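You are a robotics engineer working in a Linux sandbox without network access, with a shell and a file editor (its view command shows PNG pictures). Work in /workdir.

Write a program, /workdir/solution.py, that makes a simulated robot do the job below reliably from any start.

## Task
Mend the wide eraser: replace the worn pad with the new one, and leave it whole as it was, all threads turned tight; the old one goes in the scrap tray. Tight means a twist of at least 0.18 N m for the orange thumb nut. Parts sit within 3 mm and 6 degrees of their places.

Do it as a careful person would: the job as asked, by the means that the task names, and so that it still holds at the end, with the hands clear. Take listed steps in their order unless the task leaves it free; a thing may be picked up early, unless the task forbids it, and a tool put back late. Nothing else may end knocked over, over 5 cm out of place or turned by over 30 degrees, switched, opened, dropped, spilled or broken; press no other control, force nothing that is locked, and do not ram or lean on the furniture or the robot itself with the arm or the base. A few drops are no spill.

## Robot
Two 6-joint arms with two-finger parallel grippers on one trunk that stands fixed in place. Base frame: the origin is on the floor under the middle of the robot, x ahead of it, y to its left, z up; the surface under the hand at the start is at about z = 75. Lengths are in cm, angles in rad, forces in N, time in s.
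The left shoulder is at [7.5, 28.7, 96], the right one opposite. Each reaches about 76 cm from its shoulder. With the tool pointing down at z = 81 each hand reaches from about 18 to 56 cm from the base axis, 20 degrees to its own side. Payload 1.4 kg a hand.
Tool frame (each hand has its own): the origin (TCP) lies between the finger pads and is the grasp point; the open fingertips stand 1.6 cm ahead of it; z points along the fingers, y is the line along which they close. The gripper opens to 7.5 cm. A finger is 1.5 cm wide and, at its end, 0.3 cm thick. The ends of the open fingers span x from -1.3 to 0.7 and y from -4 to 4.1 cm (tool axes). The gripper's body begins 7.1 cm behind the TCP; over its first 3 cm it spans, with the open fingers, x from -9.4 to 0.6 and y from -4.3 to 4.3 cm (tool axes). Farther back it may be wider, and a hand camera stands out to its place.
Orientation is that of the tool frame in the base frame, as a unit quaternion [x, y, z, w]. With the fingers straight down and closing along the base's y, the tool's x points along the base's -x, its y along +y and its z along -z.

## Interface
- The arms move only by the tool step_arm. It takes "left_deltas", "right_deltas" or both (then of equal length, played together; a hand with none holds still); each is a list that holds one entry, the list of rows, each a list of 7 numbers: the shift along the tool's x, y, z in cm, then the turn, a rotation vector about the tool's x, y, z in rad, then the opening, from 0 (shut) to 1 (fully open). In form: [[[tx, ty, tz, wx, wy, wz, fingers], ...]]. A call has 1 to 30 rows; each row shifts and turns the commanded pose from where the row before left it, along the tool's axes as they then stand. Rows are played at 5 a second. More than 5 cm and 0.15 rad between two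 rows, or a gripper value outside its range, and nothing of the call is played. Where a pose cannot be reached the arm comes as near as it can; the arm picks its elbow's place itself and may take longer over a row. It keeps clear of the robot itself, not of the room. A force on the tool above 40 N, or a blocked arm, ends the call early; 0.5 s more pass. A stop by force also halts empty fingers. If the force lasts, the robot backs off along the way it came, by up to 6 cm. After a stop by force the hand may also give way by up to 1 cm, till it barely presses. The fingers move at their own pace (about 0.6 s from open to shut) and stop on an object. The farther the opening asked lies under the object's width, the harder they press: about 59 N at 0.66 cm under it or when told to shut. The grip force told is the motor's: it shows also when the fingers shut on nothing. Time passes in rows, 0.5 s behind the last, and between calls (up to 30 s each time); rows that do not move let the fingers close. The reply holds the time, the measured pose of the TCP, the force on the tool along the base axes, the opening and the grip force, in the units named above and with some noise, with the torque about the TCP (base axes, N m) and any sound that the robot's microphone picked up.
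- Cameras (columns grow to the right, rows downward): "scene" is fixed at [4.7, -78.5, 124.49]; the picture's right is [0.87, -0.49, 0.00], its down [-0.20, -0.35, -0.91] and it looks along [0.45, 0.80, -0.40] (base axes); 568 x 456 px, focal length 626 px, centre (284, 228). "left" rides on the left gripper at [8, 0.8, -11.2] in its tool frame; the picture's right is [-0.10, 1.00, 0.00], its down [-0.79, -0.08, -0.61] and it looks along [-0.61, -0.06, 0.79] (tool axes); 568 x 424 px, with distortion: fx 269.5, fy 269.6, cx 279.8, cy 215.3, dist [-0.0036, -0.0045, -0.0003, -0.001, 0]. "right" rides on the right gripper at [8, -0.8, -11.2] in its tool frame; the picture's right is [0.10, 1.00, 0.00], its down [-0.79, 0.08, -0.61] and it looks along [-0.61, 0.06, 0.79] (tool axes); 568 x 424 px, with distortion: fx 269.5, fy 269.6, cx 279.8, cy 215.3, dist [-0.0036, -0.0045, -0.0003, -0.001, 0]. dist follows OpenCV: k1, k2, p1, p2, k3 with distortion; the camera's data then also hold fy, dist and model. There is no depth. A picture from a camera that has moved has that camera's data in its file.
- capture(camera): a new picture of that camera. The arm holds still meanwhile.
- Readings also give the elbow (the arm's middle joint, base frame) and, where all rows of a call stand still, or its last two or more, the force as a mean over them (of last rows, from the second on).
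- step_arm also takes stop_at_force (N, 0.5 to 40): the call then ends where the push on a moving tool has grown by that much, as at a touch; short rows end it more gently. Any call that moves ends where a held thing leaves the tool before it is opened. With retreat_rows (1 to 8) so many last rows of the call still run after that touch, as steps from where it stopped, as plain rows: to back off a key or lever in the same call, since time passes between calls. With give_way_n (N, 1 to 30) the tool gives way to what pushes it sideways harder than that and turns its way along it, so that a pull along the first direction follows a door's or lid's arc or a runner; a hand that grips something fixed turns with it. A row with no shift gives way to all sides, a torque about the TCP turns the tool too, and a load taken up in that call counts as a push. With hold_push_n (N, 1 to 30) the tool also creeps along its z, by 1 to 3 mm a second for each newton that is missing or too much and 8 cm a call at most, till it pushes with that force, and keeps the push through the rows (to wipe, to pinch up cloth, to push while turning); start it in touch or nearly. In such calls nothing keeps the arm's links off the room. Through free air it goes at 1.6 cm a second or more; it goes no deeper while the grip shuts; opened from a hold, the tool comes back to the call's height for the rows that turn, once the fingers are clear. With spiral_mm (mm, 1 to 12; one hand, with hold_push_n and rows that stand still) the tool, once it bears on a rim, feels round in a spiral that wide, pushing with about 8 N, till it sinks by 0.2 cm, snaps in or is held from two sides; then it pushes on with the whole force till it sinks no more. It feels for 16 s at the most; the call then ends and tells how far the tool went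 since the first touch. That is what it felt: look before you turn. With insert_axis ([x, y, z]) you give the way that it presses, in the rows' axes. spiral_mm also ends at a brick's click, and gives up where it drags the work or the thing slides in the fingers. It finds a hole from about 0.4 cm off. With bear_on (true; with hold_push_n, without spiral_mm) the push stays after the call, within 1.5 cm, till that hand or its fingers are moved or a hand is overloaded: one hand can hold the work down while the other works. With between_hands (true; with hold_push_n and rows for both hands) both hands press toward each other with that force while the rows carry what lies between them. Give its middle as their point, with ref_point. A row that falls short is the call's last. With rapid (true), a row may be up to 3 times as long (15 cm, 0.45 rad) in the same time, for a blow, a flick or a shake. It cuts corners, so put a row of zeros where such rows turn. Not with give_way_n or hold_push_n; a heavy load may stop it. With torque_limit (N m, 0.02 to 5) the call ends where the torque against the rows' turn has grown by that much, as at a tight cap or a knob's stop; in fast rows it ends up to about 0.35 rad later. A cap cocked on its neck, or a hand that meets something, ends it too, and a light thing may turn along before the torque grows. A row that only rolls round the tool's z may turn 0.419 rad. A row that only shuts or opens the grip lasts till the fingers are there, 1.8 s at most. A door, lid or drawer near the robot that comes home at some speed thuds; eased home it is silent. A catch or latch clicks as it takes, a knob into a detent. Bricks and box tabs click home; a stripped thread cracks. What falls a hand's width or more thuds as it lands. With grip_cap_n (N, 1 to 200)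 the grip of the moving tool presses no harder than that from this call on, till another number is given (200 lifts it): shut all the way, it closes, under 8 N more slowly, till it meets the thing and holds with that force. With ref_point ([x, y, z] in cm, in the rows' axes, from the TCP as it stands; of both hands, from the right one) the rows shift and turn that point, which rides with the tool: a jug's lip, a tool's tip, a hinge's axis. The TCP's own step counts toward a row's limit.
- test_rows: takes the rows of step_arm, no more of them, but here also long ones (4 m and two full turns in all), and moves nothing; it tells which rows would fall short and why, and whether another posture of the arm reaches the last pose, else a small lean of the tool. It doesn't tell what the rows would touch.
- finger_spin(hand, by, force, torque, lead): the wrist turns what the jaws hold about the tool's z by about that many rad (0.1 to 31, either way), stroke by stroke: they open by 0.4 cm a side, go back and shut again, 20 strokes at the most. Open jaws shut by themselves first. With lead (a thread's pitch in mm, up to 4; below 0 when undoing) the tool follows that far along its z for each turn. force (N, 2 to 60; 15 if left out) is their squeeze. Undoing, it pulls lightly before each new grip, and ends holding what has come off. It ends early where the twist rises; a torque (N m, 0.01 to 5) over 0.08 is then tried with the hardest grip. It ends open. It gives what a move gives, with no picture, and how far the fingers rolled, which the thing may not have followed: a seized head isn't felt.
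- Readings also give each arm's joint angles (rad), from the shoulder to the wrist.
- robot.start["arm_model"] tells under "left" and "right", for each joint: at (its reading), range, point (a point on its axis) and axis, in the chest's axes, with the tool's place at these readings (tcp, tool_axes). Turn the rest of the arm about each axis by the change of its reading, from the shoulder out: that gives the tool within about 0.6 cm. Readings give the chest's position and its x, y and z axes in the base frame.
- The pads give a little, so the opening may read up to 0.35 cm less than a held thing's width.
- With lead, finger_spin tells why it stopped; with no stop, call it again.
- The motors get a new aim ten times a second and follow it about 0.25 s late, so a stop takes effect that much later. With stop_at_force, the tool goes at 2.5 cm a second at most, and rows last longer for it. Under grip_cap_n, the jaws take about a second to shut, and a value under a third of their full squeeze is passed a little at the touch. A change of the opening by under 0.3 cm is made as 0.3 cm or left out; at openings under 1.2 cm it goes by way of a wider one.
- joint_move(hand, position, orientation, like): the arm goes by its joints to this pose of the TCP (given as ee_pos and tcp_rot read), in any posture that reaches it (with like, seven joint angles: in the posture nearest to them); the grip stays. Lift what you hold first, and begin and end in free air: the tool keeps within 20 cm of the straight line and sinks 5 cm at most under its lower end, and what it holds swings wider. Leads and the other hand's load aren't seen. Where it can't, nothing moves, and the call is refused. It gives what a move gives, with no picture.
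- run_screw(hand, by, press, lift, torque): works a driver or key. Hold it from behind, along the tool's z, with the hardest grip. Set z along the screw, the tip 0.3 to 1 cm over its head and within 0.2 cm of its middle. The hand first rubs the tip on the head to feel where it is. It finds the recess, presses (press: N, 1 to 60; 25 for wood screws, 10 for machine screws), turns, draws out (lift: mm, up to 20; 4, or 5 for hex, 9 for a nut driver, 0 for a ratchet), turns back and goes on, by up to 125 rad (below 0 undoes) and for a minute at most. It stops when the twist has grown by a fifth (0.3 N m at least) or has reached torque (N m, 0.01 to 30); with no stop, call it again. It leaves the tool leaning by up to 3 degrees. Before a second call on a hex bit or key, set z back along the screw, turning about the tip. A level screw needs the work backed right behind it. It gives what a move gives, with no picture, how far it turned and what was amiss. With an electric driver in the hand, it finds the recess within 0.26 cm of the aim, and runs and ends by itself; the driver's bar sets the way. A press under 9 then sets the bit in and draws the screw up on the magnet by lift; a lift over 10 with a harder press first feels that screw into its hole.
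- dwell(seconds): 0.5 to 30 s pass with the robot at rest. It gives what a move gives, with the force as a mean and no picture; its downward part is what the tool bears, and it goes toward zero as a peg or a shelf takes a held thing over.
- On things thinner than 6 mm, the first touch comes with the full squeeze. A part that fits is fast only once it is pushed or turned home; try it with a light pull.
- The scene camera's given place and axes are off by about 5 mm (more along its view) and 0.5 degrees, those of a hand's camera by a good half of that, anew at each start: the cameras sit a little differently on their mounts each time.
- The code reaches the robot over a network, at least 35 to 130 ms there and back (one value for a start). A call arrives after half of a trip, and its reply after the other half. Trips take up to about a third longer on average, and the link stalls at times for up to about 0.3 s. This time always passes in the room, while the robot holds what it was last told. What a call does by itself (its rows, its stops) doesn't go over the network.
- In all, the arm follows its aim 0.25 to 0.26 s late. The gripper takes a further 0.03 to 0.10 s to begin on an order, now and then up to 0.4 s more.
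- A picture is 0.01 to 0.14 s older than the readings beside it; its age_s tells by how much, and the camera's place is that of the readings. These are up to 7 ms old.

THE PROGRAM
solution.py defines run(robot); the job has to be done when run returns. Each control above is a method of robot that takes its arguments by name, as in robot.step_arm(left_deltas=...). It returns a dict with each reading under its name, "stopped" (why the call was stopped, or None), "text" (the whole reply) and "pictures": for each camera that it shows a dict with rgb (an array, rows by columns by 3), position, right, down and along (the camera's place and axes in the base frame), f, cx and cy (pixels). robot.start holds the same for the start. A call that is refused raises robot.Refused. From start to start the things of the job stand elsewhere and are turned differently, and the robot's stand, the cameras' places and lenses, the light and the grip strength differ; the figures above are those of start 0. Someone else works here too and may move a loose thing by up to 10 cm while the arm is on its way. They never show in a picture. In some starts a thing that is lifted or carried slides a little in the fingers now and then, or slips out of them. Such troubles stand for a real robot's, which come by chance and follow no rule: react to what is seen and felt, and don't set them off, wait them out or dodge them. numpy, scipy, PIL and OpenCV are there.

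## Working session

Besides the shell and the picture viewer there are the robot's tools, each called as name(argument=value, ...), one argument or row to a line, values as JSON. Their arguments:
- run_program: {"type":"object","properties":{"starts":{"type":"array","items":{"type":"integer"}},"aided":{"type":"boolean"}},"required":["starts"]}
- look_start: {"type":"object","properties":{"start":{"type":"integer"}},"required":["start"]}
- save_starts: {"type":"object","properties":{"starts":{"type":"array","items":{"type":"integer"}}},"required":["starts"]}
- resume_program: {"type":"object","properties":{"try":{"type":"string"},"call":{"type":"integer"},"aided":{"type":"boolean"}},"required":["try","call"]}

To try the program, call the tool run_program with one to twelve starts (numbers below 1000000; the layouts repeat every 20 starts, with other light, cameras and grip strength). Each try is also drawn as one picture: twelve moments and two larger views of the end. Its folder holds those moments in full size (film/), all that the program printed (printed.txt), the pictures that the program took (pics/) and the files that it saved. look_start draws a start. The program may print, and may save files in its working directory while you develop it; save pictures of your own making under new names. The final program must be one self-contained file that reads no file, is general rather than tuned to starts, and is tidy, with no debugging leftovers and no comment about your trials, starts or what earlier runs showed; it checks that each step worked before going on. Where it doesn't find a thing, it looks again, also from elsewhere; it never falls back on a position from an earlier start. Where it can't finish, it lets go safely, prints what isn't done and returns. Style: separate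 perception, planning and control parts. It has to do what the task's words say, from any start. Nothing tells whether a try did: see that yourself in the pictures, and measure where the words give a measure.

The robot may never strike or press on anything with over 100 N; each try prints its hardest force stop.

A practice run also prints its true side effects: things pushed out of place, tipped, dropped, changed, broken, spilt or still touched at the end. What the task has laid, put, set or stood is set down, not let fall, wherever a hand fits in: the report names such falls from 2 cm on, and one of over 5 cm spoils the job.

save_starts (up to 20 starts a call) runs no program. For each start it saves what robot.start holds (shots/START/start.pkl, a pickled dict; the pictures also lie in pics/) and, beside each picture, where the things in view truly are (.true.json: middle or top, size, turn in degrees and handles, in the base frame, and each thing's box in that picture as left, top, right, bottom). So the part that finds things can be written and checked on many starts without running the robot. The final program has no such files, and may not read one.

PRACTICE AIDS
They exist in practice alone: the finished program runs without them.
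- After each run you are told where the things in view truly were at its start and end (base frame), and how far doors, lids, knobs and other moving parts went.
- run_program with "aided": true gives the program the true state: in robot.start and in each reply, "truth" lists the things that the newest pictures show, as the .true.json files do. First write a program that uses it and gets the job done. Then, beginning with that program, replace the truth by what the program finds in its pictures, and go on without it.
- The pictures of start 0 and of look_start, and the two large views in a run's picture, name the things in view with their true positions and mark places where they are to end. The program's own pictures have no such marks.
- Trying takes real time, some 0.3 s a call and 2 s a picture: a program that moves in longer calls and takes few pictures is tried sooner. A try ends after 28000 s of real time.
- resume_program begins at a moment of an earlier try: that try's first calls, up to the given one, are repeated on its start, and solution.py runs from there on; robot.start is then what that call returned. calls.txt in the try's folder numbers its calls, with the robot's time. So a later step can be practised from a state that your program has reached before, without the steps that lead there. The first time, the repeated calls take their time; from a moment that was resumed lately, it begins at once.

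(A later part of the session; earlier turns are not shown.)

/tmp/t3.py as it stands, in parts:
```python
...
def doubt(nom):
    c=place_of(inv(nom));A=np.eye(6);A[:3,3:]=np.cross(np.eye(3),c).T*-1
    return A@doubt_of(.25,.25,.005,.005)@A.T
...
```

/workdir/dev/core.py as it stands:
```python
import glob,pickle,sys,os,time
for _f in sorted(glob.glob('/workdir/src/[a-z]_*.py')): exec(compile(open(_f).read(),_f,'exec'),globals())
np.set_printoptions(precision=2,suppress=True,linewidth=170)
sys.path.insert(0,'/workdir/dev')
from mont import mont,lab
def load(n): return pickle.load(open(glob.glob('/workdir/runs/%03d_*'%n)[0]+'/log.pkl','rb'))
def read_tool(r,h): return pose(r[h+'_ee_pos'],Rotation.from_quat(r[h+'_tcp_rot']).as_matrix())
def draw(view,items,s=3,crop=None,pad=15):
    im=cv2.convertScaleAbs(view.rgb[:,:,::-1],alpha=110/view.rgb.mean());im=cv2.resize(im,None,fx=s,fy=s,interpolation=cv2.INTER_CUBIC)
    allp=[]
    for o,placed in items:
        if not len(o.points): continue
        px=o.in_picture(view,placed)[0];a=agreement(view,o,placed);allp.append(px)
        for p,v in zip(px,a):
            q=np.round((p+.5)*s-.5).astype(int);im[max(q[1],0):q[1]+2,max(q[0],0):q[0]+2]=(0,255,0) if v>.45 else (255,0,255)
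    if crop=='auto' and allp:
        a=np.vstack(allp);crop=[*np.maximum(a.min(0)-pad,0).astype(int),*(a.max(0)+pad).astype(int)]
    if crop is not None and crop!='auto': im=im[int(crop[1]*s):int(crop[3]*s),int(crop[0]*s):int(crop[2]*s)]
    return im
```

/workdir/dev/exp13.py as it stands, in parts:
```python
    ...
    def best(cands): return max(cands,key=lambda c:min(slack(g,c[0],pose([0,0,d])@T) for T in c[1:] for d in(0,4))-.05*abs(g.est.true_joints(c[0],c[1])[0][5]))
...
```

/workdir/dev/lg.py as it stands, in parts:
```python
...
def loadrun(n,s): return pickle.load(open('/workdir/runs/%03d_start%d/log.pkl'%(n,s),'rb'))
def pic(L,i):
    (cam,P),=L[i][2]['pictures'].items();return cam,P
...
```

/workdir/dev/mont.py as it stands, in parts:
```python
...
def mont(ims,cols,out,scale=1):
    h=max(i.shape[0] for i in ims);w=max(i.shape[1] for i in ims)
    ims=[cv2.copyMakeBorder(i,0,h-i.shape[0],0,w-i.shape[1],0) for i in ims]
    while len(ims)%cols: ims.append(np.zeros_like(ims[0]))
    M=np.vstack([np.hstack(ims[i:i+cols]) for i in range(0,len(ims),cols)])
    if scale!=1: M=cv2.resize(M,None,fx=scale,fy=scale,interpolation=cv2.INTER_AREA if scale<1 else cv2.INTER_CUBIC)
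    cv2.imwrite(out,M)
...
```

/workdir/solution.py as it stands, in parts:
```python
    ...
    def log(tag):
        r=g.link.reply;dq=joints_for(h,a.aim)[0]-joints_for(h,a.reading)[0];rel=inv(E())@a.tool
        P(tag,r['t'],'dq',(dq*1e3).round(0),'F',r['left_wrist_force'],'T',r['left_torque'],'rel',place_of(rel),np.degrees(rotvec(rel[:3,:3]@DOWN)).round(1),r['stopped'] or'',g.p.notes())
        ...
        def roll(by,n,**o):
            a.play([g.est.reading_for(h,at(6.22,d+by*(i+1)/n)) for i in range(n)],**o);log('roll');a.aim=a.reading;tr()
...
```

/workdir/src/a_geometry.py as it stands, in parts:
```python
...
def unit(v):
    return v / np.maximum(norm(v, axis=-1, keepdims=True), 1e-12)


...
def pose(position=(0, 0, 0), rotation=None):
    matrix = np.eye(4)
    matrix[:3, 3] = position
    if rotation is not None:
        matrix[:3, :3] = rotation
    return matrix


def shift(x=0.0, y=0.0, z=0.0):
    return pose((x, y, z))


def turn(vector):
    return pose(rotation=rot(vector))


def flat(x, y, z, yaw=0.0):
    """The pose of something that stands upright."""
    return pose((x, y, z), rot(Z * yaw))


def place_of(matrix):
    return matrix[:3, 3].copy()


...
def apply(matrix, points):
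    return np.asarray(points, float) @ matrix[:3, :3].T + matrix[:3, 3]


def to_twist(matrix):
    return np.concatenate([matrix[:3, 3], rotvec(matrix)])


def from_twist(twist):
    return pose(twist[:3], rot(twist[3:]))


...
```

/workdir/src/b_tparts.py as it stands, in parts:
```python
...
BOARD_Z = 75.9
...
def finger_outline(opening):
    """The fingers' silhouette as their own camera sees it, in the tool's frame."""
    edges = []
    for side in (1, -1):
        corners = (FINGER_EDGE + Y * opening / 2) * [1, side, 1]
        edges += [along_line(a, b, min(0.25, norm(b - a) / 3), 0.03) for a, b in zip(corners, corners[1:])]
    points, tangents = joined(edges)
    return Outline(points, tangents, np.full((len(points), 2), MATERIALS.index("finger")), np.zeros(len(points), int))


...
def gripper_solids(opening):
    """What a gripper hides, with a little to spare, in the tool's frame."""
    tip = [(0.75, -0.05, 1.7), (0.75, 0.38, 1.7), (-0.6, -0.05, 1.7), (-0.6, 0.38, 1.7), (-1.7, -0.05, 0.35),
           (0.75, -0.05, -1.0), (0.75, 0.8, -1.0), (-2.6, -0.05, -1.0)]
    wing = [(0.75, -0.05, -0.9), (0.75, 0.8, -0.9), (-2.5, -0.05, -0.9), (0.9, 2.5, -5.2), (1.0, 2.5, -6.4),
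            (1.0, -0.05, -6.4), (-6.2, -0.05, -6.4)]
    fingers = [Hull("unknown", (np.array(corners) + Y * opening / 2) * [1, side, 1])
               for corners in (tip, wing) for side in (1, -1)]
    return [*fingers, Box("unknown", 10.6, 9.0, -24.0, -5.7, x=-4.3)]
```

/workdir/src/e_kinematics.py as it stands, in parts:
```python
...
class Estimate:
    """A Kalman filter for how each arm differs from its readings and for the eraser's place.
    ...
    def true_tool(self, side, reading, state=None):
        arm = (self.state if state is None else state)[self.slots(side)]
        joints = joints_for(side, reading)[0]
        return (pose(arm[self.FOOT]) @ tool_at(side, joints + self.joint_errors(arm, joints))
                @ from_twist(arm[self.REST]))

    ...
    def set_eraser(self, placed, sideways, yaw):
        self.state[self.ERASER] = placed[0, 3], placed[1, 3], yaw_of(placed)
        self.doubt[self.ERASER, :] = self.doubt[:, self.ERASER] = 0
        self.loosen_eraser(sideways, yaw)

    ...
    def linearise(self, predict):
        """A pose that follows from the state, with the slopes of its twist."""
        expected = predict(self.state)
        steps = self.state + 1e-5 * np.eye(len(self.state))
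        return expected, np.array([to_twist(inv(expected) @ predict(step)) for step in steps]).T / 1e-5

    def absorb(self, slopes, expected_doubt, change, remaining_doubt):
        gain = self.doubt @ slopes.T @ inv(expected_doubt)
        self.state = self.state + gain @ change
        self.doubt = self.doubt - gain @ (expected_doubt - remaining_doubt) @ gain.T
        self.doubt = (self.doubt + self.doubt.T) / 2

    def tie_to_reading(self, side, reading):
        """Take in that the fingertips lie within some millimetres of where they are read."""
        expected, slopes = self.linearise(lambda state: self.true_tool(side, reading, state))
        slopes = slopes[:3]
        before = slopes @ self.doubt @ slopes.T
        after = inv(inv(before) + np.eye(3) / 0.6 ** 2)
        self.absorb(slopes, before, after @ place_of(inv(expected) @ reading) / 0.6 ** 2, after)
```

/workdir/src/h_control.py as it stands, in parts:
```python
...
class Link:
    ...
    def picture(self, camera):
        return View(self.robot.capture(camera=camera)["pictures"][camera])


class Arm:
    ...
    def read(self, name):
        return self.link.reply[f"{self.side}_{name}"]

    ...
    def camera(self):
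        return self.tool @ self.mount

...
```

View /workdir/v/a.png

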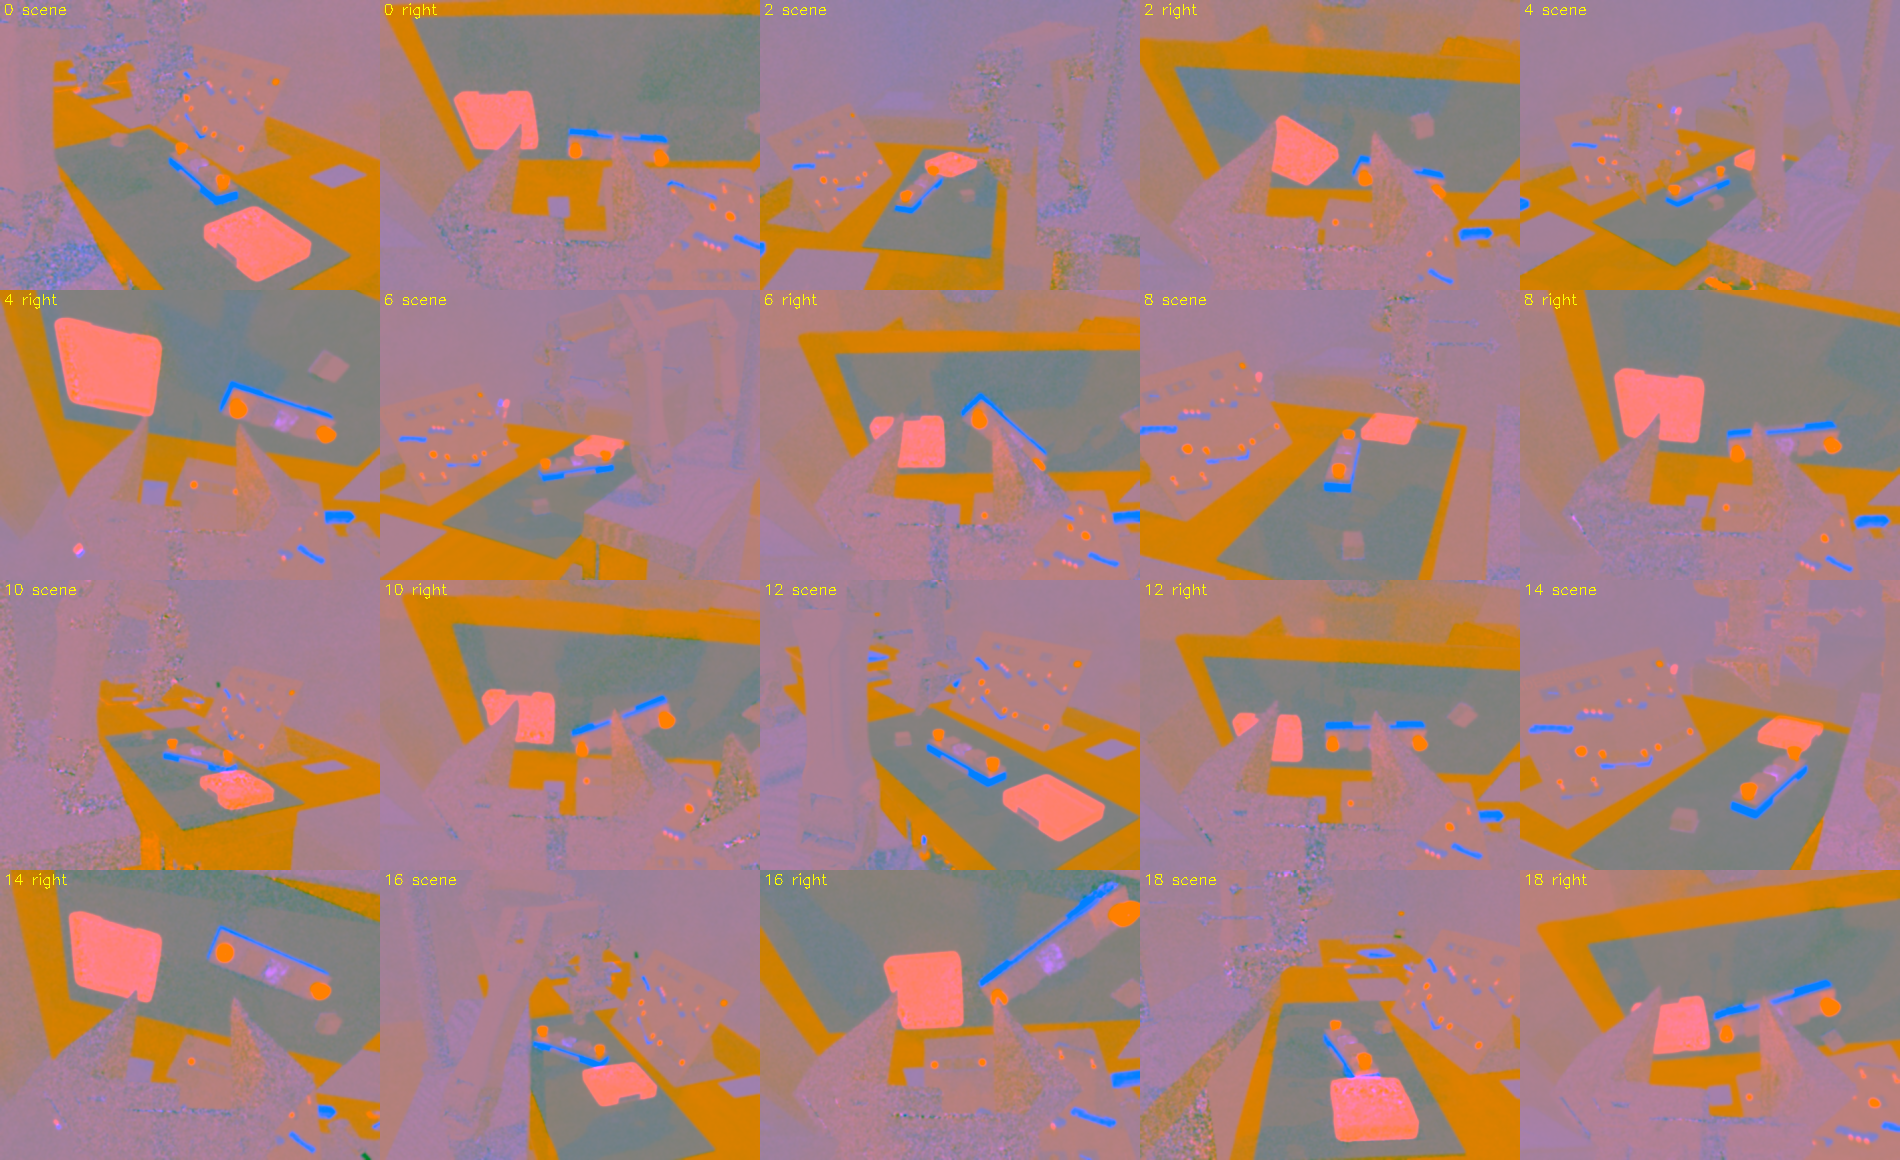

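```bash
cd /workdir && mkdir -p old && cp -r src old/src1 && cat > src/b_solids.py <<'E'


# ======================================================================================
# Perception: solids, their outlines and what they hide
# ======================================================================================

COLOURS = {
    "board": (0.86, 1.03, 1.00), "blue": (0.22, 0.55, 1.35), "orange": (1.60, 0.62, 0.16),
    "brass": (1.25, 1.00, 0.28), "red": (1.60, 0.20, 0.20), "steel": (1.00, 1.00, 1.04),
    "felt": (1.00, 1.00, 0.96), "worn": (0.95, 0.92, 1.15), "plate": (0.98, 0.97, 1.06),
    "finger": (1.00, 1.00, 1.00), "unknown": (1.00, 1.00, 1.00),
}
MATERIALS = list(COLOURS)
VIVID = ["blue", "orange", "red", "brass"]
SAMPLE_STEP = 0.25


def along_line(start, end, step=SAMPLE_STEP, margin=0.1):
    """Points on a straight edge, and its direction at each."""
    length = norm(end - start)
    count = max(1, int((length - 2 * margin) / step))
    share = (margin + (np.arange(count) + 0.5) / count * (length - 2 * margin)) / length
    return start + np.outer(share, end - start), np.tile((end - start) / length, (count, 1))


def joined(edges):
    if not edges:
        return np.zeros((0, 3)), np.zeros((0, 3))
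    return np.vstack([e[0] for e in edges]), np.vstack([e[1] for e in edges])


class Solid:
    """A convex shape given by its planes, less the hollows that are cut from it."""

    def __init__(self, material, planes, corners, hollows=()):
        self.material, self.planes, self.corners, self.hollows = material, planes, corners, hollows
        self.middle = (corners.min(axis=0) + corners.max(axis=0)) / 2
        self.bound = norm(corners - self.middle, axis=1).max()

    def span(self, eye, ways, swell=0.0):
        """Where rays enter and leave the convex shape."""
        slope = ways @ self.planes[:, :3].T
        crossing = (self.planes[:, 3] + swell - self.planes[:, :3] @ eye) / np.where(slope == 0, 1e-9, slope)
        return np.where(slope < 0, crossing, -np.inf).max(axis=1), np.where(slope >= 0, crossing, np.inf).min(axis=1)

    def depths(self, eye, ways):
        """How far rays go before they meet the solid."""
        depths, toward = np.full(len(ways), np.inf), self.middle - eye
        near = np.flatnonzero((ways @ toward) ** 2 > toward @ toward - self.bound ** 2)
        if len(near):
            enter, leave = self.span(eye, ways[near])
            for hollow in self.hollows:
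                opens, closes = hollow.span(eye, ways[near], 0.003)
                enter = np.where((opens <= enter) & (enter < closes), closes, enter)
            depths[near] = np.where((enter < leave) & (enter > 0), enter, np.inf)
        return depths

    def gaps(self, points):
        """Roughly how far points lie outside the convex shape."""
        return (points @ self.planes[:, :3].T - self.planes[:, 3]).max(axis=1)

    def outline(self, eye):
        return joined([])


def hull(corners):
    """A shape that only hides things and stands in the way."""
    return Solid("unknown", np.unique(ConvexHull(corners).equations.round(5), axis=0) * [1, 1, 1, -1], corners)


class Box(Solid):
    """An upright box; with rounded edges only its silhouette counts as outline."""

    def __init__(self, material, length, width, foot, top, x=0.0, rounding=0.0, hollows=()):
        middle, half = np.array([x, 0.0, (foot + top) / 2]), np.array([length, width, top - foot]) / 2
        core, self.rounding = half - rounding, rounding
        normals = [sign * axis for axis in np.eye(3) for sign in (1, -1)]
        if rounding:
            normals += [unit(a + b) for a, b in itertools.combinations(normals, 2) if a @ b == 0]
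        normals = np.array(normals)
        planes = np.column_stack([normals, normals @ middle + np.abs(normals) @ core + rounding])
        super().__init__(material, planes, middle + half * list(itertools.product((1, -1), repeat=3)), hollows)
        self.edges = []
        for k, sign_a, sign_b in itertools.product(range(3), (1, -1), (1, -1)):
            along, a, b = np.roll(np.eye(3), -k, axis=0) * [[1], [sign_a], [sign_b]]
            centre = middle + (a + b) * core
            self.edges.append((a, b, centre, *along_line(centre - along * core, centre + along * core)))
        self.rims = joined([edge[3:] for edge in self.edges if not edge[4][0, 2]])

    def outline(self, eye):
        edges = [hollow.rims for hollow in self.hollows]
        for a, b, centre, points, tangents in self.edges:
            ahead, aside = (eye - centre) @ a, (eye - centre) @ b
            facing = int(ahead > self.rounding) + int(aside > self.rounding)
            if facing == 1 or (facing == 2 and not self.rounding):
                outward = (aside * a - ahead * b) * np.sign(aside - ahead) / np.hypot(ahead, aside)
                edges.append((points + self.rounding * outward, tangents))
        return joined(edges)


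class Cylinder(Solid):
    """An upright cylinder."""

    def __init__(self, material, radius, foot, top, x=0.0, hollows=()):
        self.radius, self.foot, self.top, self.axis = radius, foot, top, x * X
        sides, self.spokes = self.fan(16), self.fan(int(np.clip(radius * 40, 12, 52)))
        planes = np.vstack([np.column_stack([sides, sides @ self.axis + radius * 0.99]), [*Z, top], [*-Z, -foot]])
        corners = np.vstack([self.ring(sides, height)[0] for height in (foot, top)])
        super().__init__(material, planes, corners, hollows)
        self.rims = joined([self.ring(self.spokes, height) for height in (foot, top)])

    @staticmethod
    def fan(count):
        angles = np.arange(count) * 2 * np.pi / count
        return np.column_stack([np.cos(angles), np.sin(angles), np.zeros(count)])

    def ring(self, spokes, height):
        return self.axis + self.radius * spokes + Z * height, spokes[:, [1, 0, 2]] * [-1, 1, 0]

    def outline(self, eye):
        offset = (eye - self.axis) * [1, 1, 0]
        near = self.spokes @ offset > self.radius
        edges = [hollow.rims for hollow in self.hollows]
        edges += [self.ring(self.spokes[near | (eye[2] > self.top)], self.top),
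                  self.ring(self.spokes[near | (eye[2] < self.foot)], self.foot)]
        if norm(offset) > self.radius and self.top - self.foot > 0.5:
            for sign in (1, -1):
                spoke = rot(Z * sign * np.arccos(self.radius / norm(offset))) @ unit(offset)
                limb = self.axis + self.radius * spoke
                edges.append(along_line(limb + Z * self.foot, limb + Z * self.top, 0.16, 0.05))
        return joined(edges)


def cast(bodies, rays):
    """How far rays from the camera go to each solid of bodies, given as (solids, pose) pairs."""
    depths = []
    for solids, placed in bodies:
        eye, ways = place_of(inv(placed)), rays @ placed[:3, :3]
        depths += [solid.depths(eye, ways) for solid in solids]
    return np.array(depths)
E
cat > dev/geo.py <<'E'
"""parametrised parts for geometry calibration"""
from core import *
G=dict(bl=23.6,bw=6.0,bf=.1,bt=2.2,br=.3,rl=14.1,rw=5.5,pl=4.1,pw=4.9,boss=.9,sr=.29,st=5.7,tl=4.0,tw=4.8,th=.4,fl=3.24,fw=3.85,fh=3.02,fr=.1,
 Fl=23.2,Fw=5.3,Fh=.8,F0=0,wl=3.4,wW=4.0,hole=.36,Wr=1.08,Wh=.8,Wi=.33,Nr=1.3,Nh=1.5,N0=.42,Nhub=.85,Ni=.3,pitch=4.7)
def body(g):
    return [Box("blue",g['bl'],g['bw'],g['bf'],g['bt'],rounding=g['br']),Box("unknown",9.4,6.06,0,1.7),
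      Box("blue",g['rl'],g['rw'],2.1,2.6,hollows=[Box("blue",g['pl'],g['pw'],2.1,2.6,x) for x in(-g['pitch'],0,g['pitch'])]),
      *[Cylinder("blue",g['boss'],2.2,2.6,x) for x in(-10,10)],*[Cylinder("steel",g['sr'],2.6,g['st'],x) for x in(-10,10)]]
def pad(g,m,x=0,z=0): return [Box("plate",g['tl'],g['tw'],z,z+g['th'],x),Box(m,g['fl'],g['fw'],z+.2,z+g['fh'],x,rounding=g['fr'])]
def frame(g,x=0,z=0):
    a,b=z+g['F0'],z+g['Fh'];return [Box("steel",g['Fl'],g['Fw'],a,b,hollows=[Box("steel",g['wl'],g['wW'],a,b,x) for x in(-g['pitch'],0,g['pitch'])]+[Cylinder("steel",g['hole'],a,b,x) for x in(-10,10)])]
def washer(g,x=0,z=0): return [Cylinder("brass",g['Wr'],z,z+g['Wh'],x,[Cylinder("brass",g['Wi'],z,z+g['Wh'],x)])]
def nut(g,x=0,z=0): return [Cylinder("orange",g['Nr'],z+g['N0'],z+g['Nh'],x,[Cylinder("orange",g['Ni'],z+g['N0'],z+g['Nh'],x)]),Cylinder("orange",g['Nhub'],z,z+g['N0'],x)]
E
cat > /tmp/a.py <<'E'
from lg import *
import json
L=loadrun(13,14)
for i in (5,73,226,244,274,352):
    print(i,[(t['name'][-8:],t['centre'],t['yaw'],t['tilt']) for t in L[i][2]['truth'] if 'centre' in t])
print(L[5][2].keys(),L[5][2]['pictures']['left'].keys());print(L[6][2]['text'])
E
cd dev; ./py /tmp/a.py
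```

```text
5 [('ser body', [29.2, 5.9, 78.8], -103.0, 0), ('felt pad', [30.3, 10.5, 79.6], -103.0, 0), ('new pad', [40.6, 24.7, 77.4], -81.0, 0), ('felt pad', [28.2, 1.3, 79.6], -103.0, 0), ('ad frame', [29.2, 5.9, 78.9], -103.0, 0), ('s washer', [31.5, 15.6, 79.7], -103.0, 0), ('s washer', [26.9, -3.8, 79.7], -103.0, 0), ('humb nut', [31.5, 15.6, 80.8], -103.0, 0), ('humb nut', [26.9, -3.8, 80.8], -103.0, 0), ('worn pad', [29.2, 5.9, 79.6], -103.0, 0), ('ng board', [33.0, 3.9, 75.4], -99.0, 0), ('rap tray', [31.9, -23.2, 77.4], -99.0, 0), (' leaflet', [64.5, 10.3, 88.3], -104.0, 0)]
73 [('ser body', [28.4, 6.1, 78.8], -98.0, 0), ('felt pad', [29.0, 10.8, 79.6], -98.0, 0), ('new pad', [40.6, 24.7, 77.4], -81.0, 0), ('felt pad', [27.7, 1.5, 79.6], -98.0, 0), ('ad frame', [28.4, 6.1, 78.9], -98.0, 0), ('s washer', [29.7, 16.0, 79.7], -98.0, 0), ('s washer', [27.0, -3.8, 79.7], -98.0, 0), ('humb nut', [30.9, 21.7, 76.6], 40.0, 0), ('humb nut', [27.0, -3.8, 80.8], -98.0, 0), ('worn pad', [28.4, 6.1, 79.6], -98.0, 0), ('ng board', [33.0, 3.9, 75.4], -99.0, 0), ('rap tray', [31.9, -23.2, 77.4], -99.0, 0), (' leaflet', [64.5, 10.3, 88.3], -104.0, 0)]
226 [('ser body', [29.4, 6.3, 78.8], -85.0, 0), ('felt pad', [29.0, 10.9, 79.6], -85.0, 0), ('new pad', [40.6, 24.7, 77.4], -81.0, 0), ('felt pad', [29.8, 1.6, 79.6], -85.0, 0), ('ad frame', [37.3, 6.7, 76.3], -86.0, 0), ('s washer', [23.3, 16.9, 76.3], -97.0, 0), ('s washer', [23.5, -4.0, 76.3], -86.0, 0), ('humb nut', [30.9, 21.7, 76.6], 40.0, 0), ('humb nut', [30.8, -9.3, 76.6], 31.0, 0), ('worn pad', [32.0, -23.3, 77.8], -167.0, 0), ('ng board', [33.0, 3.9, 75.4], -99.0, 0), ('rap tray', [31.9, -23.2, 77.4], -99.0, 0), (' leaflet', [64.5, 10.3, 88.3], -104.0, 0), ('iteboard', [60.6, 54.3, 75.4], -96.0, 0)]
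244 [('ser body', [29.4, 6.3, 78.8], -85.0, 0), ('felt pad', [29.0, 10.9, 79.6], -85.0, 0), ('new pad', [29.5, 6.3, 84.2], -84.0, 0), ('felt pad', [29.8, 1.6, 79.6], -85.0, 0), ('ad frame', [37.3, 6.7, 76.3], -86.0, 0), ('s washer', [23.3, 16.9, 76.3], -97.0, 0), ('s washer', [23.5, -4.0, 76.3], -86.0, 0), ('humb nut', [30.9, 21.7, 76.6], 40.0, 0), ('humb nut', [30.8, -9.3, 76.6], 31.0, 0), ('worn pad', [32.0, -23.3, 77.8], -167.0, 0), ('ng board', [33.0, 3.9, 75.4], -99.0, 0), ('rap tray', [31.9, -23.2, 77.4], -99.0, 0), (' leaflet', [64.5, 10.3, 88.3], -104.0, 0)]
274 [('ser body', [29.4, 6.3, 78.8], -85.0, 0), ('felt pad', [29.0, 10.9, 79.6], -85.0, 0), ('new pad', [29.4, 6.3, 79.6], -85.0, 0), ('felt pad', [29.8, 1.6, 79.6], -85.0, 0), ('ad frame', [29.3, 6.4, 82.4], -85.0, 0), ('s washer', [23.3, 16.9, 76.3], -97.0, 0), ('s washer', [23.5, -4.0, 76.3], -86.0, 0), ('humb nut', [30.9, 21.7, 76.6], 40.0, 0), ('humb nut', [30.8, -9.3, 76.6], 31.0, 0), ('worn pad', [32.0, -23.3, 77.8], -167.0, 0), ('ng board', [33.0, 3.9, 75.4], -99.0, 0), ('rap tray', [31.9, -23.2, 77.4], -99.0, 0), (' leaflet', [64.5, 10.3, 88.3], -104.0, 0)]
352 [('ser body', [29.4, 3.8, 78.8], -83.0, 0), ('felt pad', [28.7, 8.5, 79.6], -83.0, 0), ('new pad', [29.3, 3.8, 79.6], -83.0, 0), ('felt pad', [30.0, -0.9, 79.6], -83.0, 0), ('ad frame', [29.4, 3.7, 78.9], -83.0, 0), ('s washer', [27.3, 20.7, 76.3], 114.0, 180), ('s washer', [23.5, -4.0, 76.3], -86.0, 0), ('humb nut', [27.1, 19.0, 77.2], -72.0, 149), ('humb nut', [30.8, -9.3, 76.6], 31.0, 0), ('worn pad', [32.0, -23.3, 77.8], -167.0, 0), ('ng board', [33.0, 3.9, 75.4], -99.0, 0), ('rap tray', [31.9, -23.2, 77.4], -99.0, 0), (' leaflet', [64.5, 10.3, 88.3], -104.0, 0)]
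dict_keys(['stopped', 'text', 'taken', 'truth', 'pictures']) dict_keys(['position', 'right', 'down', 'along', 'f', 'cx', 'cy', 'fy', 'dist', 'model', 'age_s', 'rgb', 'state'])
t: 9.0
left_ee_pos: [32.02, 15.58, 86.01]
left_tcp_rot: [0.778, 0.628, 0.024, -0.01]
left_wrist_force: [1.7, -0.8, 1.0]
left_torque: [-0.01, 0.04, 0.02]
left_opening: 4.59
left_gripper_force: 0.0
left_joint angles: [0.668, 0.274, 0.0, 2.016, 0.86, 1.623, -1.115]
left_elbow: [13.18, 24.31, 121.41]
right_ee_pos: [27.65, -36.03, 98.95]
right_tcp_rot: [-0.002, 1.0, -0.002, -0.003]
right_wrist_force: [-1.0, 0.5, -1.0]
right_torque: [-0.01, -0.01, 0.0]
right_opening: 7.51
right_gripper_force: 0.0
right_joint angles: [-0.223, -0.012, 0.0, 1.803, 1.358, 1.576, -0.227]
right_elbow: [7.59, -30.4, 122.41]
left joints allow a turn about the tool's z of: [0.873, -3.316]
chest position: [0.0, 0.02, 96.0]
chest axes: [[1.0, 0.0, 0.0], [0.0, 1.0, 0.0], [0.0, 0.0, 1.0]]
```

```bash
cd /workdir && cat > src/c_fit.py <<'E'


# ======================================================================================
# Perception: pictures and their colours
# ======================================================================================


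def tint_of(colours):
    """Red and blue against green, as logarithms: shadows hardly change it."""
    logs = np.log(np.asarray(colours, np.float32))
    return logs[..., ::2] - logs[..., 1:2]


SHADES = {"board": (0.0, 0.0), "grey": (0.17, 0.03), "worn": (0.24, 0.30), "wood": (0.33, -0.55),
          "blue": (-0.45, 0.65), "orange": (1.05, -1.05), "brass": (0.42, -1.0), "red": (1.45, 0.05)}
SHADE_OF = np.array([list(SHADES).index(m if m in SHADES else "grey") for m in MATERIALS])


class View:
    """A picture with its lens, the place that is read for its camera, and its colour cast."""

    def __init__(self, picture, board_tint=None):
        self.rgb = picture["rgb"].astype(np.float32)
        self.focal = np.array([picture["f"], picture.get("fy", picture["f"])], float)
        self.centre = np.array([picture["cx"], picture["cy"]], float) - 0.5
        self.lens = np.array(picture.get("dist", np.zeros(5)), float)
        self.size = np.array(self.rgb.shape[1::-1])
        axes = np.column_stack([picture["right"], picture["down"], picture["along"]])
        self.camera = pose(picture["position"], Rotation.from_matrix(axes).as_matrix())
        self.blurred = cv2.GaussianBlur(self.rgb, (0, 0), 1.3) + 1
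        self.board_tint = self.find_board_tint(board_tint)
        red, blue = np.exp(self.board_tint - tint_of(COLOURS["board"]))
        self.smooth = cv2.GaussianBlur(self.rgb, (0, 0), 0.7) / np.float32([red, 1, blue])

    def find_board_tint(self, earlier):
        """The board is the greenest of the large pale areas in front of the robot."""
        pixels = np.mgrid[2:self.size[0]:5, 2:self.size[1]:5].reshape(2, -1).T
        colours, ground = self.blurred[pixels[:, 1], pixels[:, 0]], self.on_level(self.camera, pixels, BOARD_Z)
        tints = tint_of(colours)
        tints = tints[(colours[:, 1] > 25) & (colours[:, 1] < 235) & (norm(tints - [-0.08, 0], axis=1) < 0.3)
                      & (np.abs(ground[:, 0] - 38) < 22) & (np.abs(ground[:, 1]) < 45)]
        if earlier is not None:
            start, anchor = earlier, 40.0
        elif len(tints):
            start, anchor = tints[np.argsort(tints @ [1, 0.5])[len(tints) // 8]], 1e-6
        else:
            return tint_of(COLOURS["board"])
        tint = start
        for _ in range(6):
            weights = np.exp(-0.5 * ((tints - tint) ** 2).sum(axis=1) / 0.035 ** 2)
            tint = (weights @ tints + anchor * start) / (weights.sum() + anchor)
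        return tint

    @functools.cached_property
    def shades(self):
        """For each pixel the number of the nearest of SHADES, or -1 where it is too dark to tell."""
        tints = tint_of(self.blurred) - np.float32(self.board_tint)
        nearest = np.argmin([((tints - np.float32(shade)) ** 2).sum(axis=2) for shade in SHADES.values()], axis=0)
        return np.where(self.blurred.max(axis=2) > 12, nearest, -1).astype(np.int8)

    def mask(self, *shades):
        return np.isin(self.shades, [list(SHADES).index(shade) for shade in shades])

    def distortion(self, plane):
        k1, k2, p1, p2, k3 = self.lens
        x, y = np.clip(plane, -1.5, 1.5).T
        r2 = x * x + y * y
        radial = r2 * (k1 + r2 * (k2 + r2 * k3))
        return np.column_stack([x * radial + 2 * p1 * x * y + p2 * (r2 + 2 * x * x),
                                y * radial + 2 * p2 * x * y + p1 * (r2 + 2 * y * y)])

    def project(self, points):
        """Pixels of points given in the camera's frame."""
        points = np.atleast_2d(points)
        plane = points[:, :2] / np.maximum(points[:, 2:], 0.1)
        return (plane + self.distortion(plane)) * self.focal + self.centre

    def rays(self, pixels):
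        """Unit rays, in the camera's frame, through pixels."""
        seen = (np.atleast_2d(pixels) - self.centre) / self.focal
        plane = seen - self.distortion(seen - self.distortion(seen))
        return unit(np.column_stack([plane, np.ones(len(plane))]))

    def on_level(self, camera, pixels, height):
        """Where the rays through pixels meet a level, in the base frame."""
        ways = self.rays(pixels) @ camera[:3, :3].T
        return place_of(camera) + ways * (height - camera[2, 3]) / np.minimum(ways[:, 2:], -1e-3)

    def holds(self, pixels, margin=0):
        return np.all((pixels > margin) & (pixels < self.size - 1 - margin), axis=-1)

    def colours(self, pixels):
        """Colours, freed of their cast, at a table of pixels."""
        pixels = pixels.astype(np.float32)
        return cv2.remap(self.smooth, pixels[..., 0], pixels[..., 1], cv2.INTER_LINEAR, borderMode=cv2.BORDER_REPLICATE)


# ======================================================================================
# Perception: fitting a shape's outline to a picture
# ======================================================================================


def edge_filters():
    """What tells an edge between two materials from a shadow's.

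    Beside a vivid material it is the colour mix that is blind to the plainer one, and between
    the board and something grey it is the step in tint."""
    mixes, steps = np.zeros((len(MATERIALS), len(MATERIALS), 3)), np.zeros((len(MATERIALS), len(MATERIALS), 2))
    for (i, first), (j, second) in itertools.permutations(enumerate(MATERIALS), 2):
        ranks = [VIVID.index(m) if m in VIVID else len(VIVID) for m in (first, second)]
        if ranks[0] < ranks[1]:
            vivid, plain = unit(np.array(COLOURS[first])), unit(np.array(COLOURS[second]))
            mix = unit(vivid - (vivid @ plain) * plain)
            mixes[i, j], mixes[j, i] = -mix, mix
        elif first == "board" and second not in VIVID:
            step = tint_of(COLOURS[second]) - tint_of(COLOURS[first])
            steps[i, j], steps[j, i] = step / (step @ step), -step / (step @ step)
    return mixes, steps


MIXES, TINT_STEPS = edge_filters()
TRUST = np.where(MIXES.any(axis=2), 1.0, np.where(TINT_STEPS.any(axis=2), 0.8, 0.4))


@dataclass
class Outline:
    """Points on the edges that should show, with the materials on their two sides."""
    points: np.ndarray
    tangents: np.ndarray
    sides: np.ndarray

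    @property
    def trust(self):
        return TRUST[tuple(self.sides.T)]

    def in_picture(self, view, placed):
        pixels = view.project(apply(placed, self.points))
        ways = unit(view.project(apply(placed, self.points + 0.02 * self.tangents)) - pixels)
        return pixels, ways, ways[:, ::-1] * [1, -1]


def materials_of(bodies):
    return np.array([MATERIALS.index(solid.material) for solids, _ in bodies for solid in solids])


def visible_outline(view, solids, placed, others=()):
    """The edges of solids that neither they nor the other bodies hide."""
    edges = [solid.outline(place_of(inv(placed))) for solid in solids]
    points, tangents = joined(edges)
    owners = np.repeat(np.arange(len(solids)), [len(e[0]) for e in edges])
    pixels, _, normals = Outline(points, tangents, None).in_picture(view, placed)
    seen = apply(placed, points)
    keep = view.holds(pixels, 4) & (seen[:, 2] > 2) & (np.abs((unit(seen) * (tangents @ placed[:3, :3].T)).sum(axis=1)) < 0.93)
    points, tangents, owners, pixels, normals, seen = (a[keep] for a in (points, tangents, owners, pixels, normals, seen))
    bodies = [(solids, placed), *others]
    materials = materials_of(bodies)
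    depths = cast(bodies, view.rays(np.vstack([pixels - 1.5 * normals, pixels + 1.5 * normals])))
    first, depths = depths.argmin(axis=0).reshape(2, -1), depths.min(axis=0).reshape(2, -1)
    sides = np.where(np.isfinite(depths), materials[first], MATERIALS.index("board")).T
    own = (first == owners) & np.isfinite(depths)
    unhidden = depths > norm(seen, axis=1) * (1 - 3 / view.focal[0]) - 0.08
    shown = own.any(axis=0) & unhidden.any(axis=0) & (own | unhidden).all(axis=0)
    shown &= (sides != MATERIALS.index("unknown")).all(axis=1) & (sides != MATERIALS.index("blue")).any(axis=1)
    return Outline(points[shown], tangents[shown], sides[shown])


def edge_candidates(view, outline, placed, reach):
    """For each outline point, where across it the picture has a fitting edge, and how clear."""
    pixels, ways, normals = outline.in_picture(view, placed)
    offsets = np.arange(-np.ceil(reach) - 3, np.ceil(reach) + 3.1, 0.5)
    line = pixels[:, None] + offsets[:, None] * normals[:, None]
    profile = sum(view.colours(line + along * ways[:, None]) for along in (-1.3, 0, 1.3)) / 3
    slope = (profile[:, 6:-2] - profile[:, 2:-6]) / 2
    level = norm(profile[:, 5:-5], axis=2)
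    mixes, steps = MIXES[tuple(outline.sides.T)], TINT_STEPS[tuple(outline.sides.T)]
    by_mix, by_tint = mixes.any(axis=1)[:, None], steps.any(axis=1)[:, None]
    response = np.where(by_mix, np.einsum("ntc,nc->nt", slope, mixes), norm(slope, axis=2))
    before, here, after = response[:, :-2], np.maximum(response[:, 1:-1], 0), response[:, 2:]
    peak = (here > before) & (here >= after) & view.holds(line[:, 5:-5], 1)
    nudge = np.where(peak, 0.25 * (before - after) / np.minimum(before - 2 * here + after, -1e-6), 0)
    contrast = (here / np.where(by_mix | by_tint, 1.5 + 0.012 * level, 2.5 + 0.02 * level)) ** 3
    tints = tint_of(profile + 2)
    tinted = np.clip(0.15 + 1.8 * np.einsum("ntc,nc->nt", tints[:, 10:] - tints[:, :-10], steps), 0, 1)
    clarity = peak * contrast / (1 + contrast) * np.where(by_tint, tinted, 1)
    rival = np.maximum((here * clarity).max(axis=1, keepdims=True), 1e-6)
    return offsets[5:-5] + nudge, clarity * np.sqrt(np.minimum(1.3 * here / rival, 1)), normals


def pixel_slopes(view, points, placed, normals):
    """How far each point moves across its edge, in pixels, for a small twist of its body."""
    seen = apply(placed, points)
    across = normals * view.focal / seen[:, 2:]
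    push = np.column_stack([across, -(across * seen[:, :2]).sum(axis=1) / seen[:, 2]]) @ placed[:3, :3]
    return np.hstack([push, np.cross(points, push)])


def agreement(view, outline, placed):
    """For each outline point, from 0 to 1, whether the picture has its edge."""
    offsets, clarity, _ = edge_candidates(view, outline, placed, 3)
    return (clarity * np.exp(-0.5 * (offsets / 1.2) ** 2)).max(axis=1)


@dataclass
class Fit:
    """A body's pose in the camera's frame, its covariance, and how well the picture bears it out."""
    placed: np.ndarray
    doubt: np.ndarray
    score: float = 0.0
    support: float = 0.0


def fit_outline(view, outline_at, guess, doubt, reach, start=None):
    """Draw an outline onto the picture's edges.

    outline_at gives the outline for a pose, doubt the covariance of the guess as a twist in the
    body's frame, and reach how many pixels the search starts with."""
    placed, prior = guess if start is None else start, inv(doubt)
    for stage, width in enumerate([*np.geomspace(max(reach / 2, 1.0), 0.9, 1 + int(np.log2(reach) * 1.4)), 0.8]):
        if stage % 2 == 0:
            outline = outline_at(placed)
        trust = outline.trust
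        if trust.sum() < 8:
            return Fit(guess, doubt)
        offsets, clarity, normals = edge_candidates(view, outline, placed, max(2.5 * width, 3))
        slopes = pixel_slopes(view, outline.points, placed, normals)
        away, step = to_twist(inv(guess) @ placed), np.zeros(6)
        for _ in range(5):
            belief = clarity * np.exp(-0.5 * ((offsets - (slopes @ step)[:, None]) / width) ** 2)
            total = belief.sum(axis=1)
            aim = (belief * offsets).sum(axis=1) / np.maximum(total, 1e-9)
            weights = trust * np.minimum(total, 1) * total / (total + 0.15)
            weights /= width * (1 + weights.sum() / 80)
            information = prior + slopes.T @ (slopes * weights[:, None])
            step = np.linalg.solve(information, slopes.T @ (weights * aim) - prior @ away)
        placed = placed @ from_twist(step)
    votes = agreement(view, outline, placed)
    return Fit(placed, inv(information), votes @ trust / trust.sum(), trust.sum())


def fit_body(view, solids, guess, doubt, reach, others=(), start=None):
    """Fit solids to the picture while other bodies, as (solids, pose) pairs, may hide them."""
    return fit_outline(view, lambda placed: visible_outline(view, solids, placed, others), guess, doubt, reach, start)


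def doubt_of(sideways, upward, tilt, yaw):
    return np.diag(np.square([sideways, sideways, upward, tilt, tilt, yaw]))
E
python3 - <<'E'
s=open('/workdir/src/b_tparts.py').read()
s=s.replace('''np.full((len(points), 2), MATERIALS.index("finger")), np.zeros(len(points), int))''','''np.full((len(points), 2), MATERIALS.index("finger")))''').replace('Hull("unknown", (np','hull((np').replace('"hole"','"orange"')
open('/workdir/src/b_tparts.py','w').write(s)
E
cat > dev/mkdata.py <<'E'
"""offline data: for each capture of run 13: true poses of things, camera by EKF + fit"""
from lg import *
from geo import *
H={'wide eraser body':5.8,'outer felt pad':3.1,'new pad':3.1,'worn pad':3.1,'pad frame':.8,'thick brass washer':.8,'orange thumb nut':1.5}
def things(truth):
    out=[]
    for t in truth:
        if t['name'] in H and 'centre' in t:
            z=(sum(t['foot_top_z'])/2+t['centre'][2])/2-H[t['name']]/2
            out.append([t['name'],flat(*t['centre'][:2],z,np.radians(t['yaw'])),t['tilt']])
    return out
def solids(g,name): return {'wide eraser body':lambda:body(g),'outer felt pad':lambda:pad(g,'felt'),'new pad':lambda:pad(g,'felt'),'worn pad':lambda:pad(g,'worn'),'pad frame':lambda:frame(g),'thick brass washer':lambda:washer(g),'orange thumb nut':lambda:nut(g)}[name]()
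def split(T):
    """eraser pose, seated list, loose list"""
    B=[t for t in T if t[0]=='wide eraser body']
    if not B or B[0][2]>1: return None
    E=B[0][1].copy();E[2,3]=75.9;seated=[];loose=[]
    for n,P,tilt in T:
        if n=='wide eraser body': continue
        x,y,z=place_of(inv(E)@P);seat={'outer felt pad':(4.7,2.2),'new pad':(0,2.2),'worn pad':(0,2.2),'pad frame':(0,2.6),'thick brass washer':(10,3.4),'orange thumb nut':(10,4.2)}[n]
        if abs(abs(x)-seat[0])<.3 and abs(y)<.3 and -.15<z-seat[1]<(.7 if 'nut' in n else .15) and tilt<3: seated.append((n,np.sign(x)*seat[0],z if 'nut' in n else seat[1],y))
        else: loose.append((n,P,tilt))
    xs=np.array([s[1] for s in seated]);ys=np.array([s[3] for s in seated])
    if len(xs): E=E@turn(Z*(xs@ys)/(xs@xs+120))@shift(0,ys.sum()/(len(ys)+1))
    return E,[s[:3] for s in seated],loose
def eraser(g,seated):
    S=body(g)
    for n,x,z in seated: S+= pad(g,'worn' if 'worn' in n else 'felt',x,z) if n.endswith('pad') else {'pad frame':frame,'thick brass washer':washer,'orange thumb nut':nut}[n](g,x,z)
    return S
def others(g,d,cam):
    return [(gripper_solids(round(o,1)),inv(cam)@cam@t) for o,t in d['hands']]+[(solids(g,n),inv(cam)@P) for n,P,_ in d['loose']]
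if __name__=='__main__':
  for s in(1,3,13,14):
    L=loadrun(13,s);est=Estimate();mount={};tint={};D=[];st=L[0][2]
    for h in SIDES:
        v=View(st['pictures'][h]);tint[h]=v.board_tint;rd=read_tool(st,h);m=inv(rd)@v.camera;est.tie_to_reading(h,rd);A=np.eye(6);A[:3,3:]=-np.cross(np.eye(3),place_of(m)).T
        O=finger_outline(st[h+'_opening']);f=fit_outline(v,lambda _:O,inv(m),A@doubt_of(.3,.3,.004,.004)@A.T,20);mount[h]=inv(f.placed);print(h,f.score,to_twist(m@f.placed),tint[h])
    t0=time.time()
    for i in range(len(L)):
        if L[i][0]!='capture': continue
        h,P=pic(L,i)
        if h=='scene': continue
        sp=split(things(L[i][2]['truth']))
        if not sp: continue
        E,seated,loose=sp;v=View(P,tint[h]);rd=read_tool(P['state'],h);est.age(h,rd);est.set_eraser(E,.03,.003)
        cam=est.true_tool(h,rd)@mount[h]
        d=dict(i=i,s=s,h=h,P=P,tint=tint[h],E=E,seated=seated,loose=loose,mount=mount[h],hands=[(P['state'][k+'_opening'],inv(cam)@est.true_tool(k,read_tool(P['state'],k))) for k in SIDES])
        guess,J=est.linearise(lambda x:inv(est.true_tool(h,rd,x)@mount[h])@est.eraser(x));Dd=J@est.doubt@J.T+np.eye(6)*1e-8
        pts=np.array([[10,0,5],[-10,0,5],[0,0,0.]]);sig=np.sqrt(np.diag(Dd)[:3].max())*270/norm(place_of(guess))
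        S=eraser(G,seated);oth=others(G,d,cam);best=fit_body(v,S,guess,Dd,float(np.clip(3*sig,5,30)),oth);rng=np.random.default_rng(0);k=0
        while best.score<.6 and k<(25 if sig>5 else 2):
            f=fit_body(v,S,guess,Dd,min(20,max(5,2*sig)),oth,start=guess@from_twist(rng.multivariate_normal(np.zeros(6),Dd)));k+=1
            if f.score>best.score: best=f
        ch=to_twist(inv(guess)@best.placed)
        if best.score>.45: est.absorb(J,Dd,ch,best.doubt)
        d.update(cam=E@inv(best.placed),doubt=Dd,guess=guess,score=best.score,support=best.support,sig=sig,ch=ch);D.append(d)
    print(s,len(D),time.time()-t0,np.percentile([d['score'] for d in D],[5,10,25,50,75,95]))
    print([(d['i'],round(d['score'],2),int(d['support'])) for d in D if d['score']<.55])
    pickle.dump(D,open(f'/workdir/v/data{s}.pkl','wb'))
E
cd dev; ./py mkdata.py 2>&1 | sed 's/np.float64//g'
```

```text
left 0.9617579801212612 [ 0.4  -0.42 -0.03 -0.    0.    0.  ] [-0.09 -0.12]
right 0.877880815936192 [ 0.1  -0.03 -0.38 -0.    0.    0.  ] [-0.11 -0.11]
1 198 18.09256100654602 [0.38 0.45 0.58 0.63 0.66 0.74]
[(135, (0.55), 413), (145, (0.5), 370), (155, (0.52), 395), (158, (0.51), 324), (160, (0.51), 141), (165, (0.46), 197), (169, (0.37), 388), (171, (0.48), 282), (179, (0.4), 241), (188, (0.28), 147), (190, (0.34), 427), (195, (0.2), 324), (199, (0.38), 516), (201, (0.32), 426), (208, (0.33), 407), (211, (0.26), 351), (213, (0.28), 22), (218, (0.4), 22), (221, (0.51), 294), (245, (0.53), 311), (250, (0.19), 312), (256, (0.52), 329), (258, (0.54), 276), (260, (0.47), 301), (263, (0.53), 351), (267, (0.45), 354), (270, (0.49), 392), (272, (0.47), 173), (281, (0.38), 155), (285, (0.39), 170), (287, (0.41), 166), (292, (0.44), 208), (295, (0.45), 199), (297, (0.5), 149), (300, (0.4), 306),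 (309, (0.45), 152), (318, (0.27), 133), (517, (0.46), 320), (519, (0.43), 245), (523, (0.52), 280), (525, (0.52), 279), (530, (0.53), 275), (535, (0.51), 239)]
left 0.9313806308143123 [ 0.1  -0.22 -0.44  0.   -0.   -0.  ] [-0.26  0.06]
right 0.9634384500237992 [ 0.09 -0.08 -0.28 -0.   -0.    0.  ] [-0.21  0.04]
3 144 18.565443515777588 [0.44 0.44 0.45 0.59 0.69 0.81]
[(119, (0.42), 142), (160, (0.45), 332), (163, (0.46), 332), (165, (0.47), 331), (174, (0.47), 330), (178, (0.46), 367), (180, (0.46), 367), (185, (0.45), 369), (191, (0.45), 369), (193, (0.45), 367), (196, (0.43), 320), (200, (0.44), 355), (203, (0.44), 355), (205, (0.44), 355), (214, (0.45), 355), (218, (0.44), 357), (220, (0.44), 357), (225, (0.44), 358), (231, (0.43), 358), (233, (0.44), 359), (236, (0.46), 357), (240, (0.44), 337), (242, (0.45), 337), (251, (0.45), 335), (255, (0.43), 351), (257, (0.48), 337), (261, (0.43), 358), (263, (0.45), 337), (267, (0.44), 355), (269, (0.49), 338), (273, (0.45), 357), (275, (0.47), 337), (279, (0.44), 358), (281, (0.46), 338), (285, (0.45), 357), (287, (0.48), 336), (291, (0.45), 356), (293, (0.45), 336), (297, (0.45), 357), (299, (0.45), 338), (303, (0.46), 356), (305, (0.48), 338), (309, (0.45), 353), (311, (0.46), 334), (315, (0.45), 350), (317, (0.46), 332), (321, (0.43), 350), (323, (0.45), 333), (327, (0.46), 357), (329, (0.47), 338), (333, (0.45), 347), (335, (0.44), 335), (339, (0.44), 350), (341, (0.48), 338), (345, (0.43), 356), (347, (0.45), 334), (350, (0.45), 333)]
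left 0.9476454961082375 [ 0.3   0.07  0.04  0.    0.   -0.  ] [-0.16 -0.04]
right 0.9140358408237631 [ 0.56  0.04 -0.11  0.    0.   -0.  ] [-0.18  0.01]
13 197 21.081857204437256 [0.41 0.46 0.58 0.63 0.69 0.75]
[(163, (0.19), 287), (173, (0.41), 378), (175, (0.49), 279), (183, (0.45), 215), (190, (0.34), 41), (192, (0.37), 125), (194, (0.48), 309), (199, (0.49), 321), (212, (0.46), 352), (240, (0.51), 127), (263, (0.47), 234), (266, (0.49), 233), (268, (0.43), 141), (276, (0.4), 117), (280, (0.48), 122), (282, (0.48), 117), (287, (0.48), 124), (293, (0.4), 48), (307, (0.43), 486), (315, (0.35), 368), (339, (0.37), 358), (344, (0.33), 268), (464, (0.15), 246), (482, (0.14), 444), (536, (0.44), 171), (542, (0.44), 171), (548, (0.45), 173), (554, (0.47), 172), (560, (0.49), 171), (566, (0.47), 173), (572, (0.45), 175), (578, (0.45), 188), (584, (0.46), 189), (590, (0.47), 190)]
left 0.9550410924185915 [ 0.23 -0.16 -0.25 -0.   -0.    0.  ] [-0.18  0.02]
right 0.9714289503431274 [ 0.24 -0.23 -0.17 -0.    0.    0.  ] [-0.19  0.03]
14 197 22.007572889328003 [0.48 0.5  0.57 0.64 0.72 0.78]
[(175, (0.36), 390), (182, (0.4), 235), (185, (0.42), 186), (189, (0.25), 48), (191, (0.49), 118), (268, (0.53), 154), (274, (0.46), 117), (279, (0.51), 147), (281, (0.36), 100), (283, (0.48), 184), (286, (0.51), 336), (302, (0.39), 57), (352, (0.52), 347), (354, (0.5), 346), (358, (0.52), 352), (360, (0.5), 347), (364, (0.52), 350), (366, (0.47), 347), (370, (0.5), 348), (372, (0.52), 347), (376, (0.52), 349), (378, (0.49), 347), (382, (0.53), 348), (384, (0.5), 346), (388, (0.53), 347), (390, (0.46), 346), (394, (0.48), 343), (396, (0.5), 345), (400, (0.5), 344), (402, (0.49), 345), (406, (0.52), 344), (408, (0.5), 344), (412, (0.51), 346), (414, (0.48), 345), (418, (0.51), 349), (420, (0.51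), 345), (424, (0.53), 346), (426, (0.49), 346), (430, (0.53), 346), (432, (0.5), 345), (436, (0.51), 348), (438, (0.52), 345), (442, (0.53), 346), (444, (0.51), 345), (465, (0.54), 161), (622, (0.42), 482)]
```

```bash
cd /workdir/dev && cat > show.py <<'E'
from mkdata import *
def get(s): return {d['i']:d for d in pickle.load(open(f'/workdir/v/data{s}.pkl','rb'))}
if __name__=='__main__':
    ims=[];C={}
    for a in sys.argv[1:]:
        s,i=map(int,a.split(':'))
        if s not in C: C={s:get(s)}
        d=C[s][i];v=View(d['P'],d['tint']);pl=inv(d['cam'])@d['E'];O=visible_outline(v,eraser(G,d['seated']),pl,others(G,d,d['cam']))
        ims.append(lab(draw(v,[(O,pl)],2,(100,0,440,310)),a+' %.2f'%d['score']))
    mont(ims,3,'/workdir/v/a.png')
E
./py show.py 3:160 13:536 13:163 14:175 14:352 14:248
```

```text
(no output)
```

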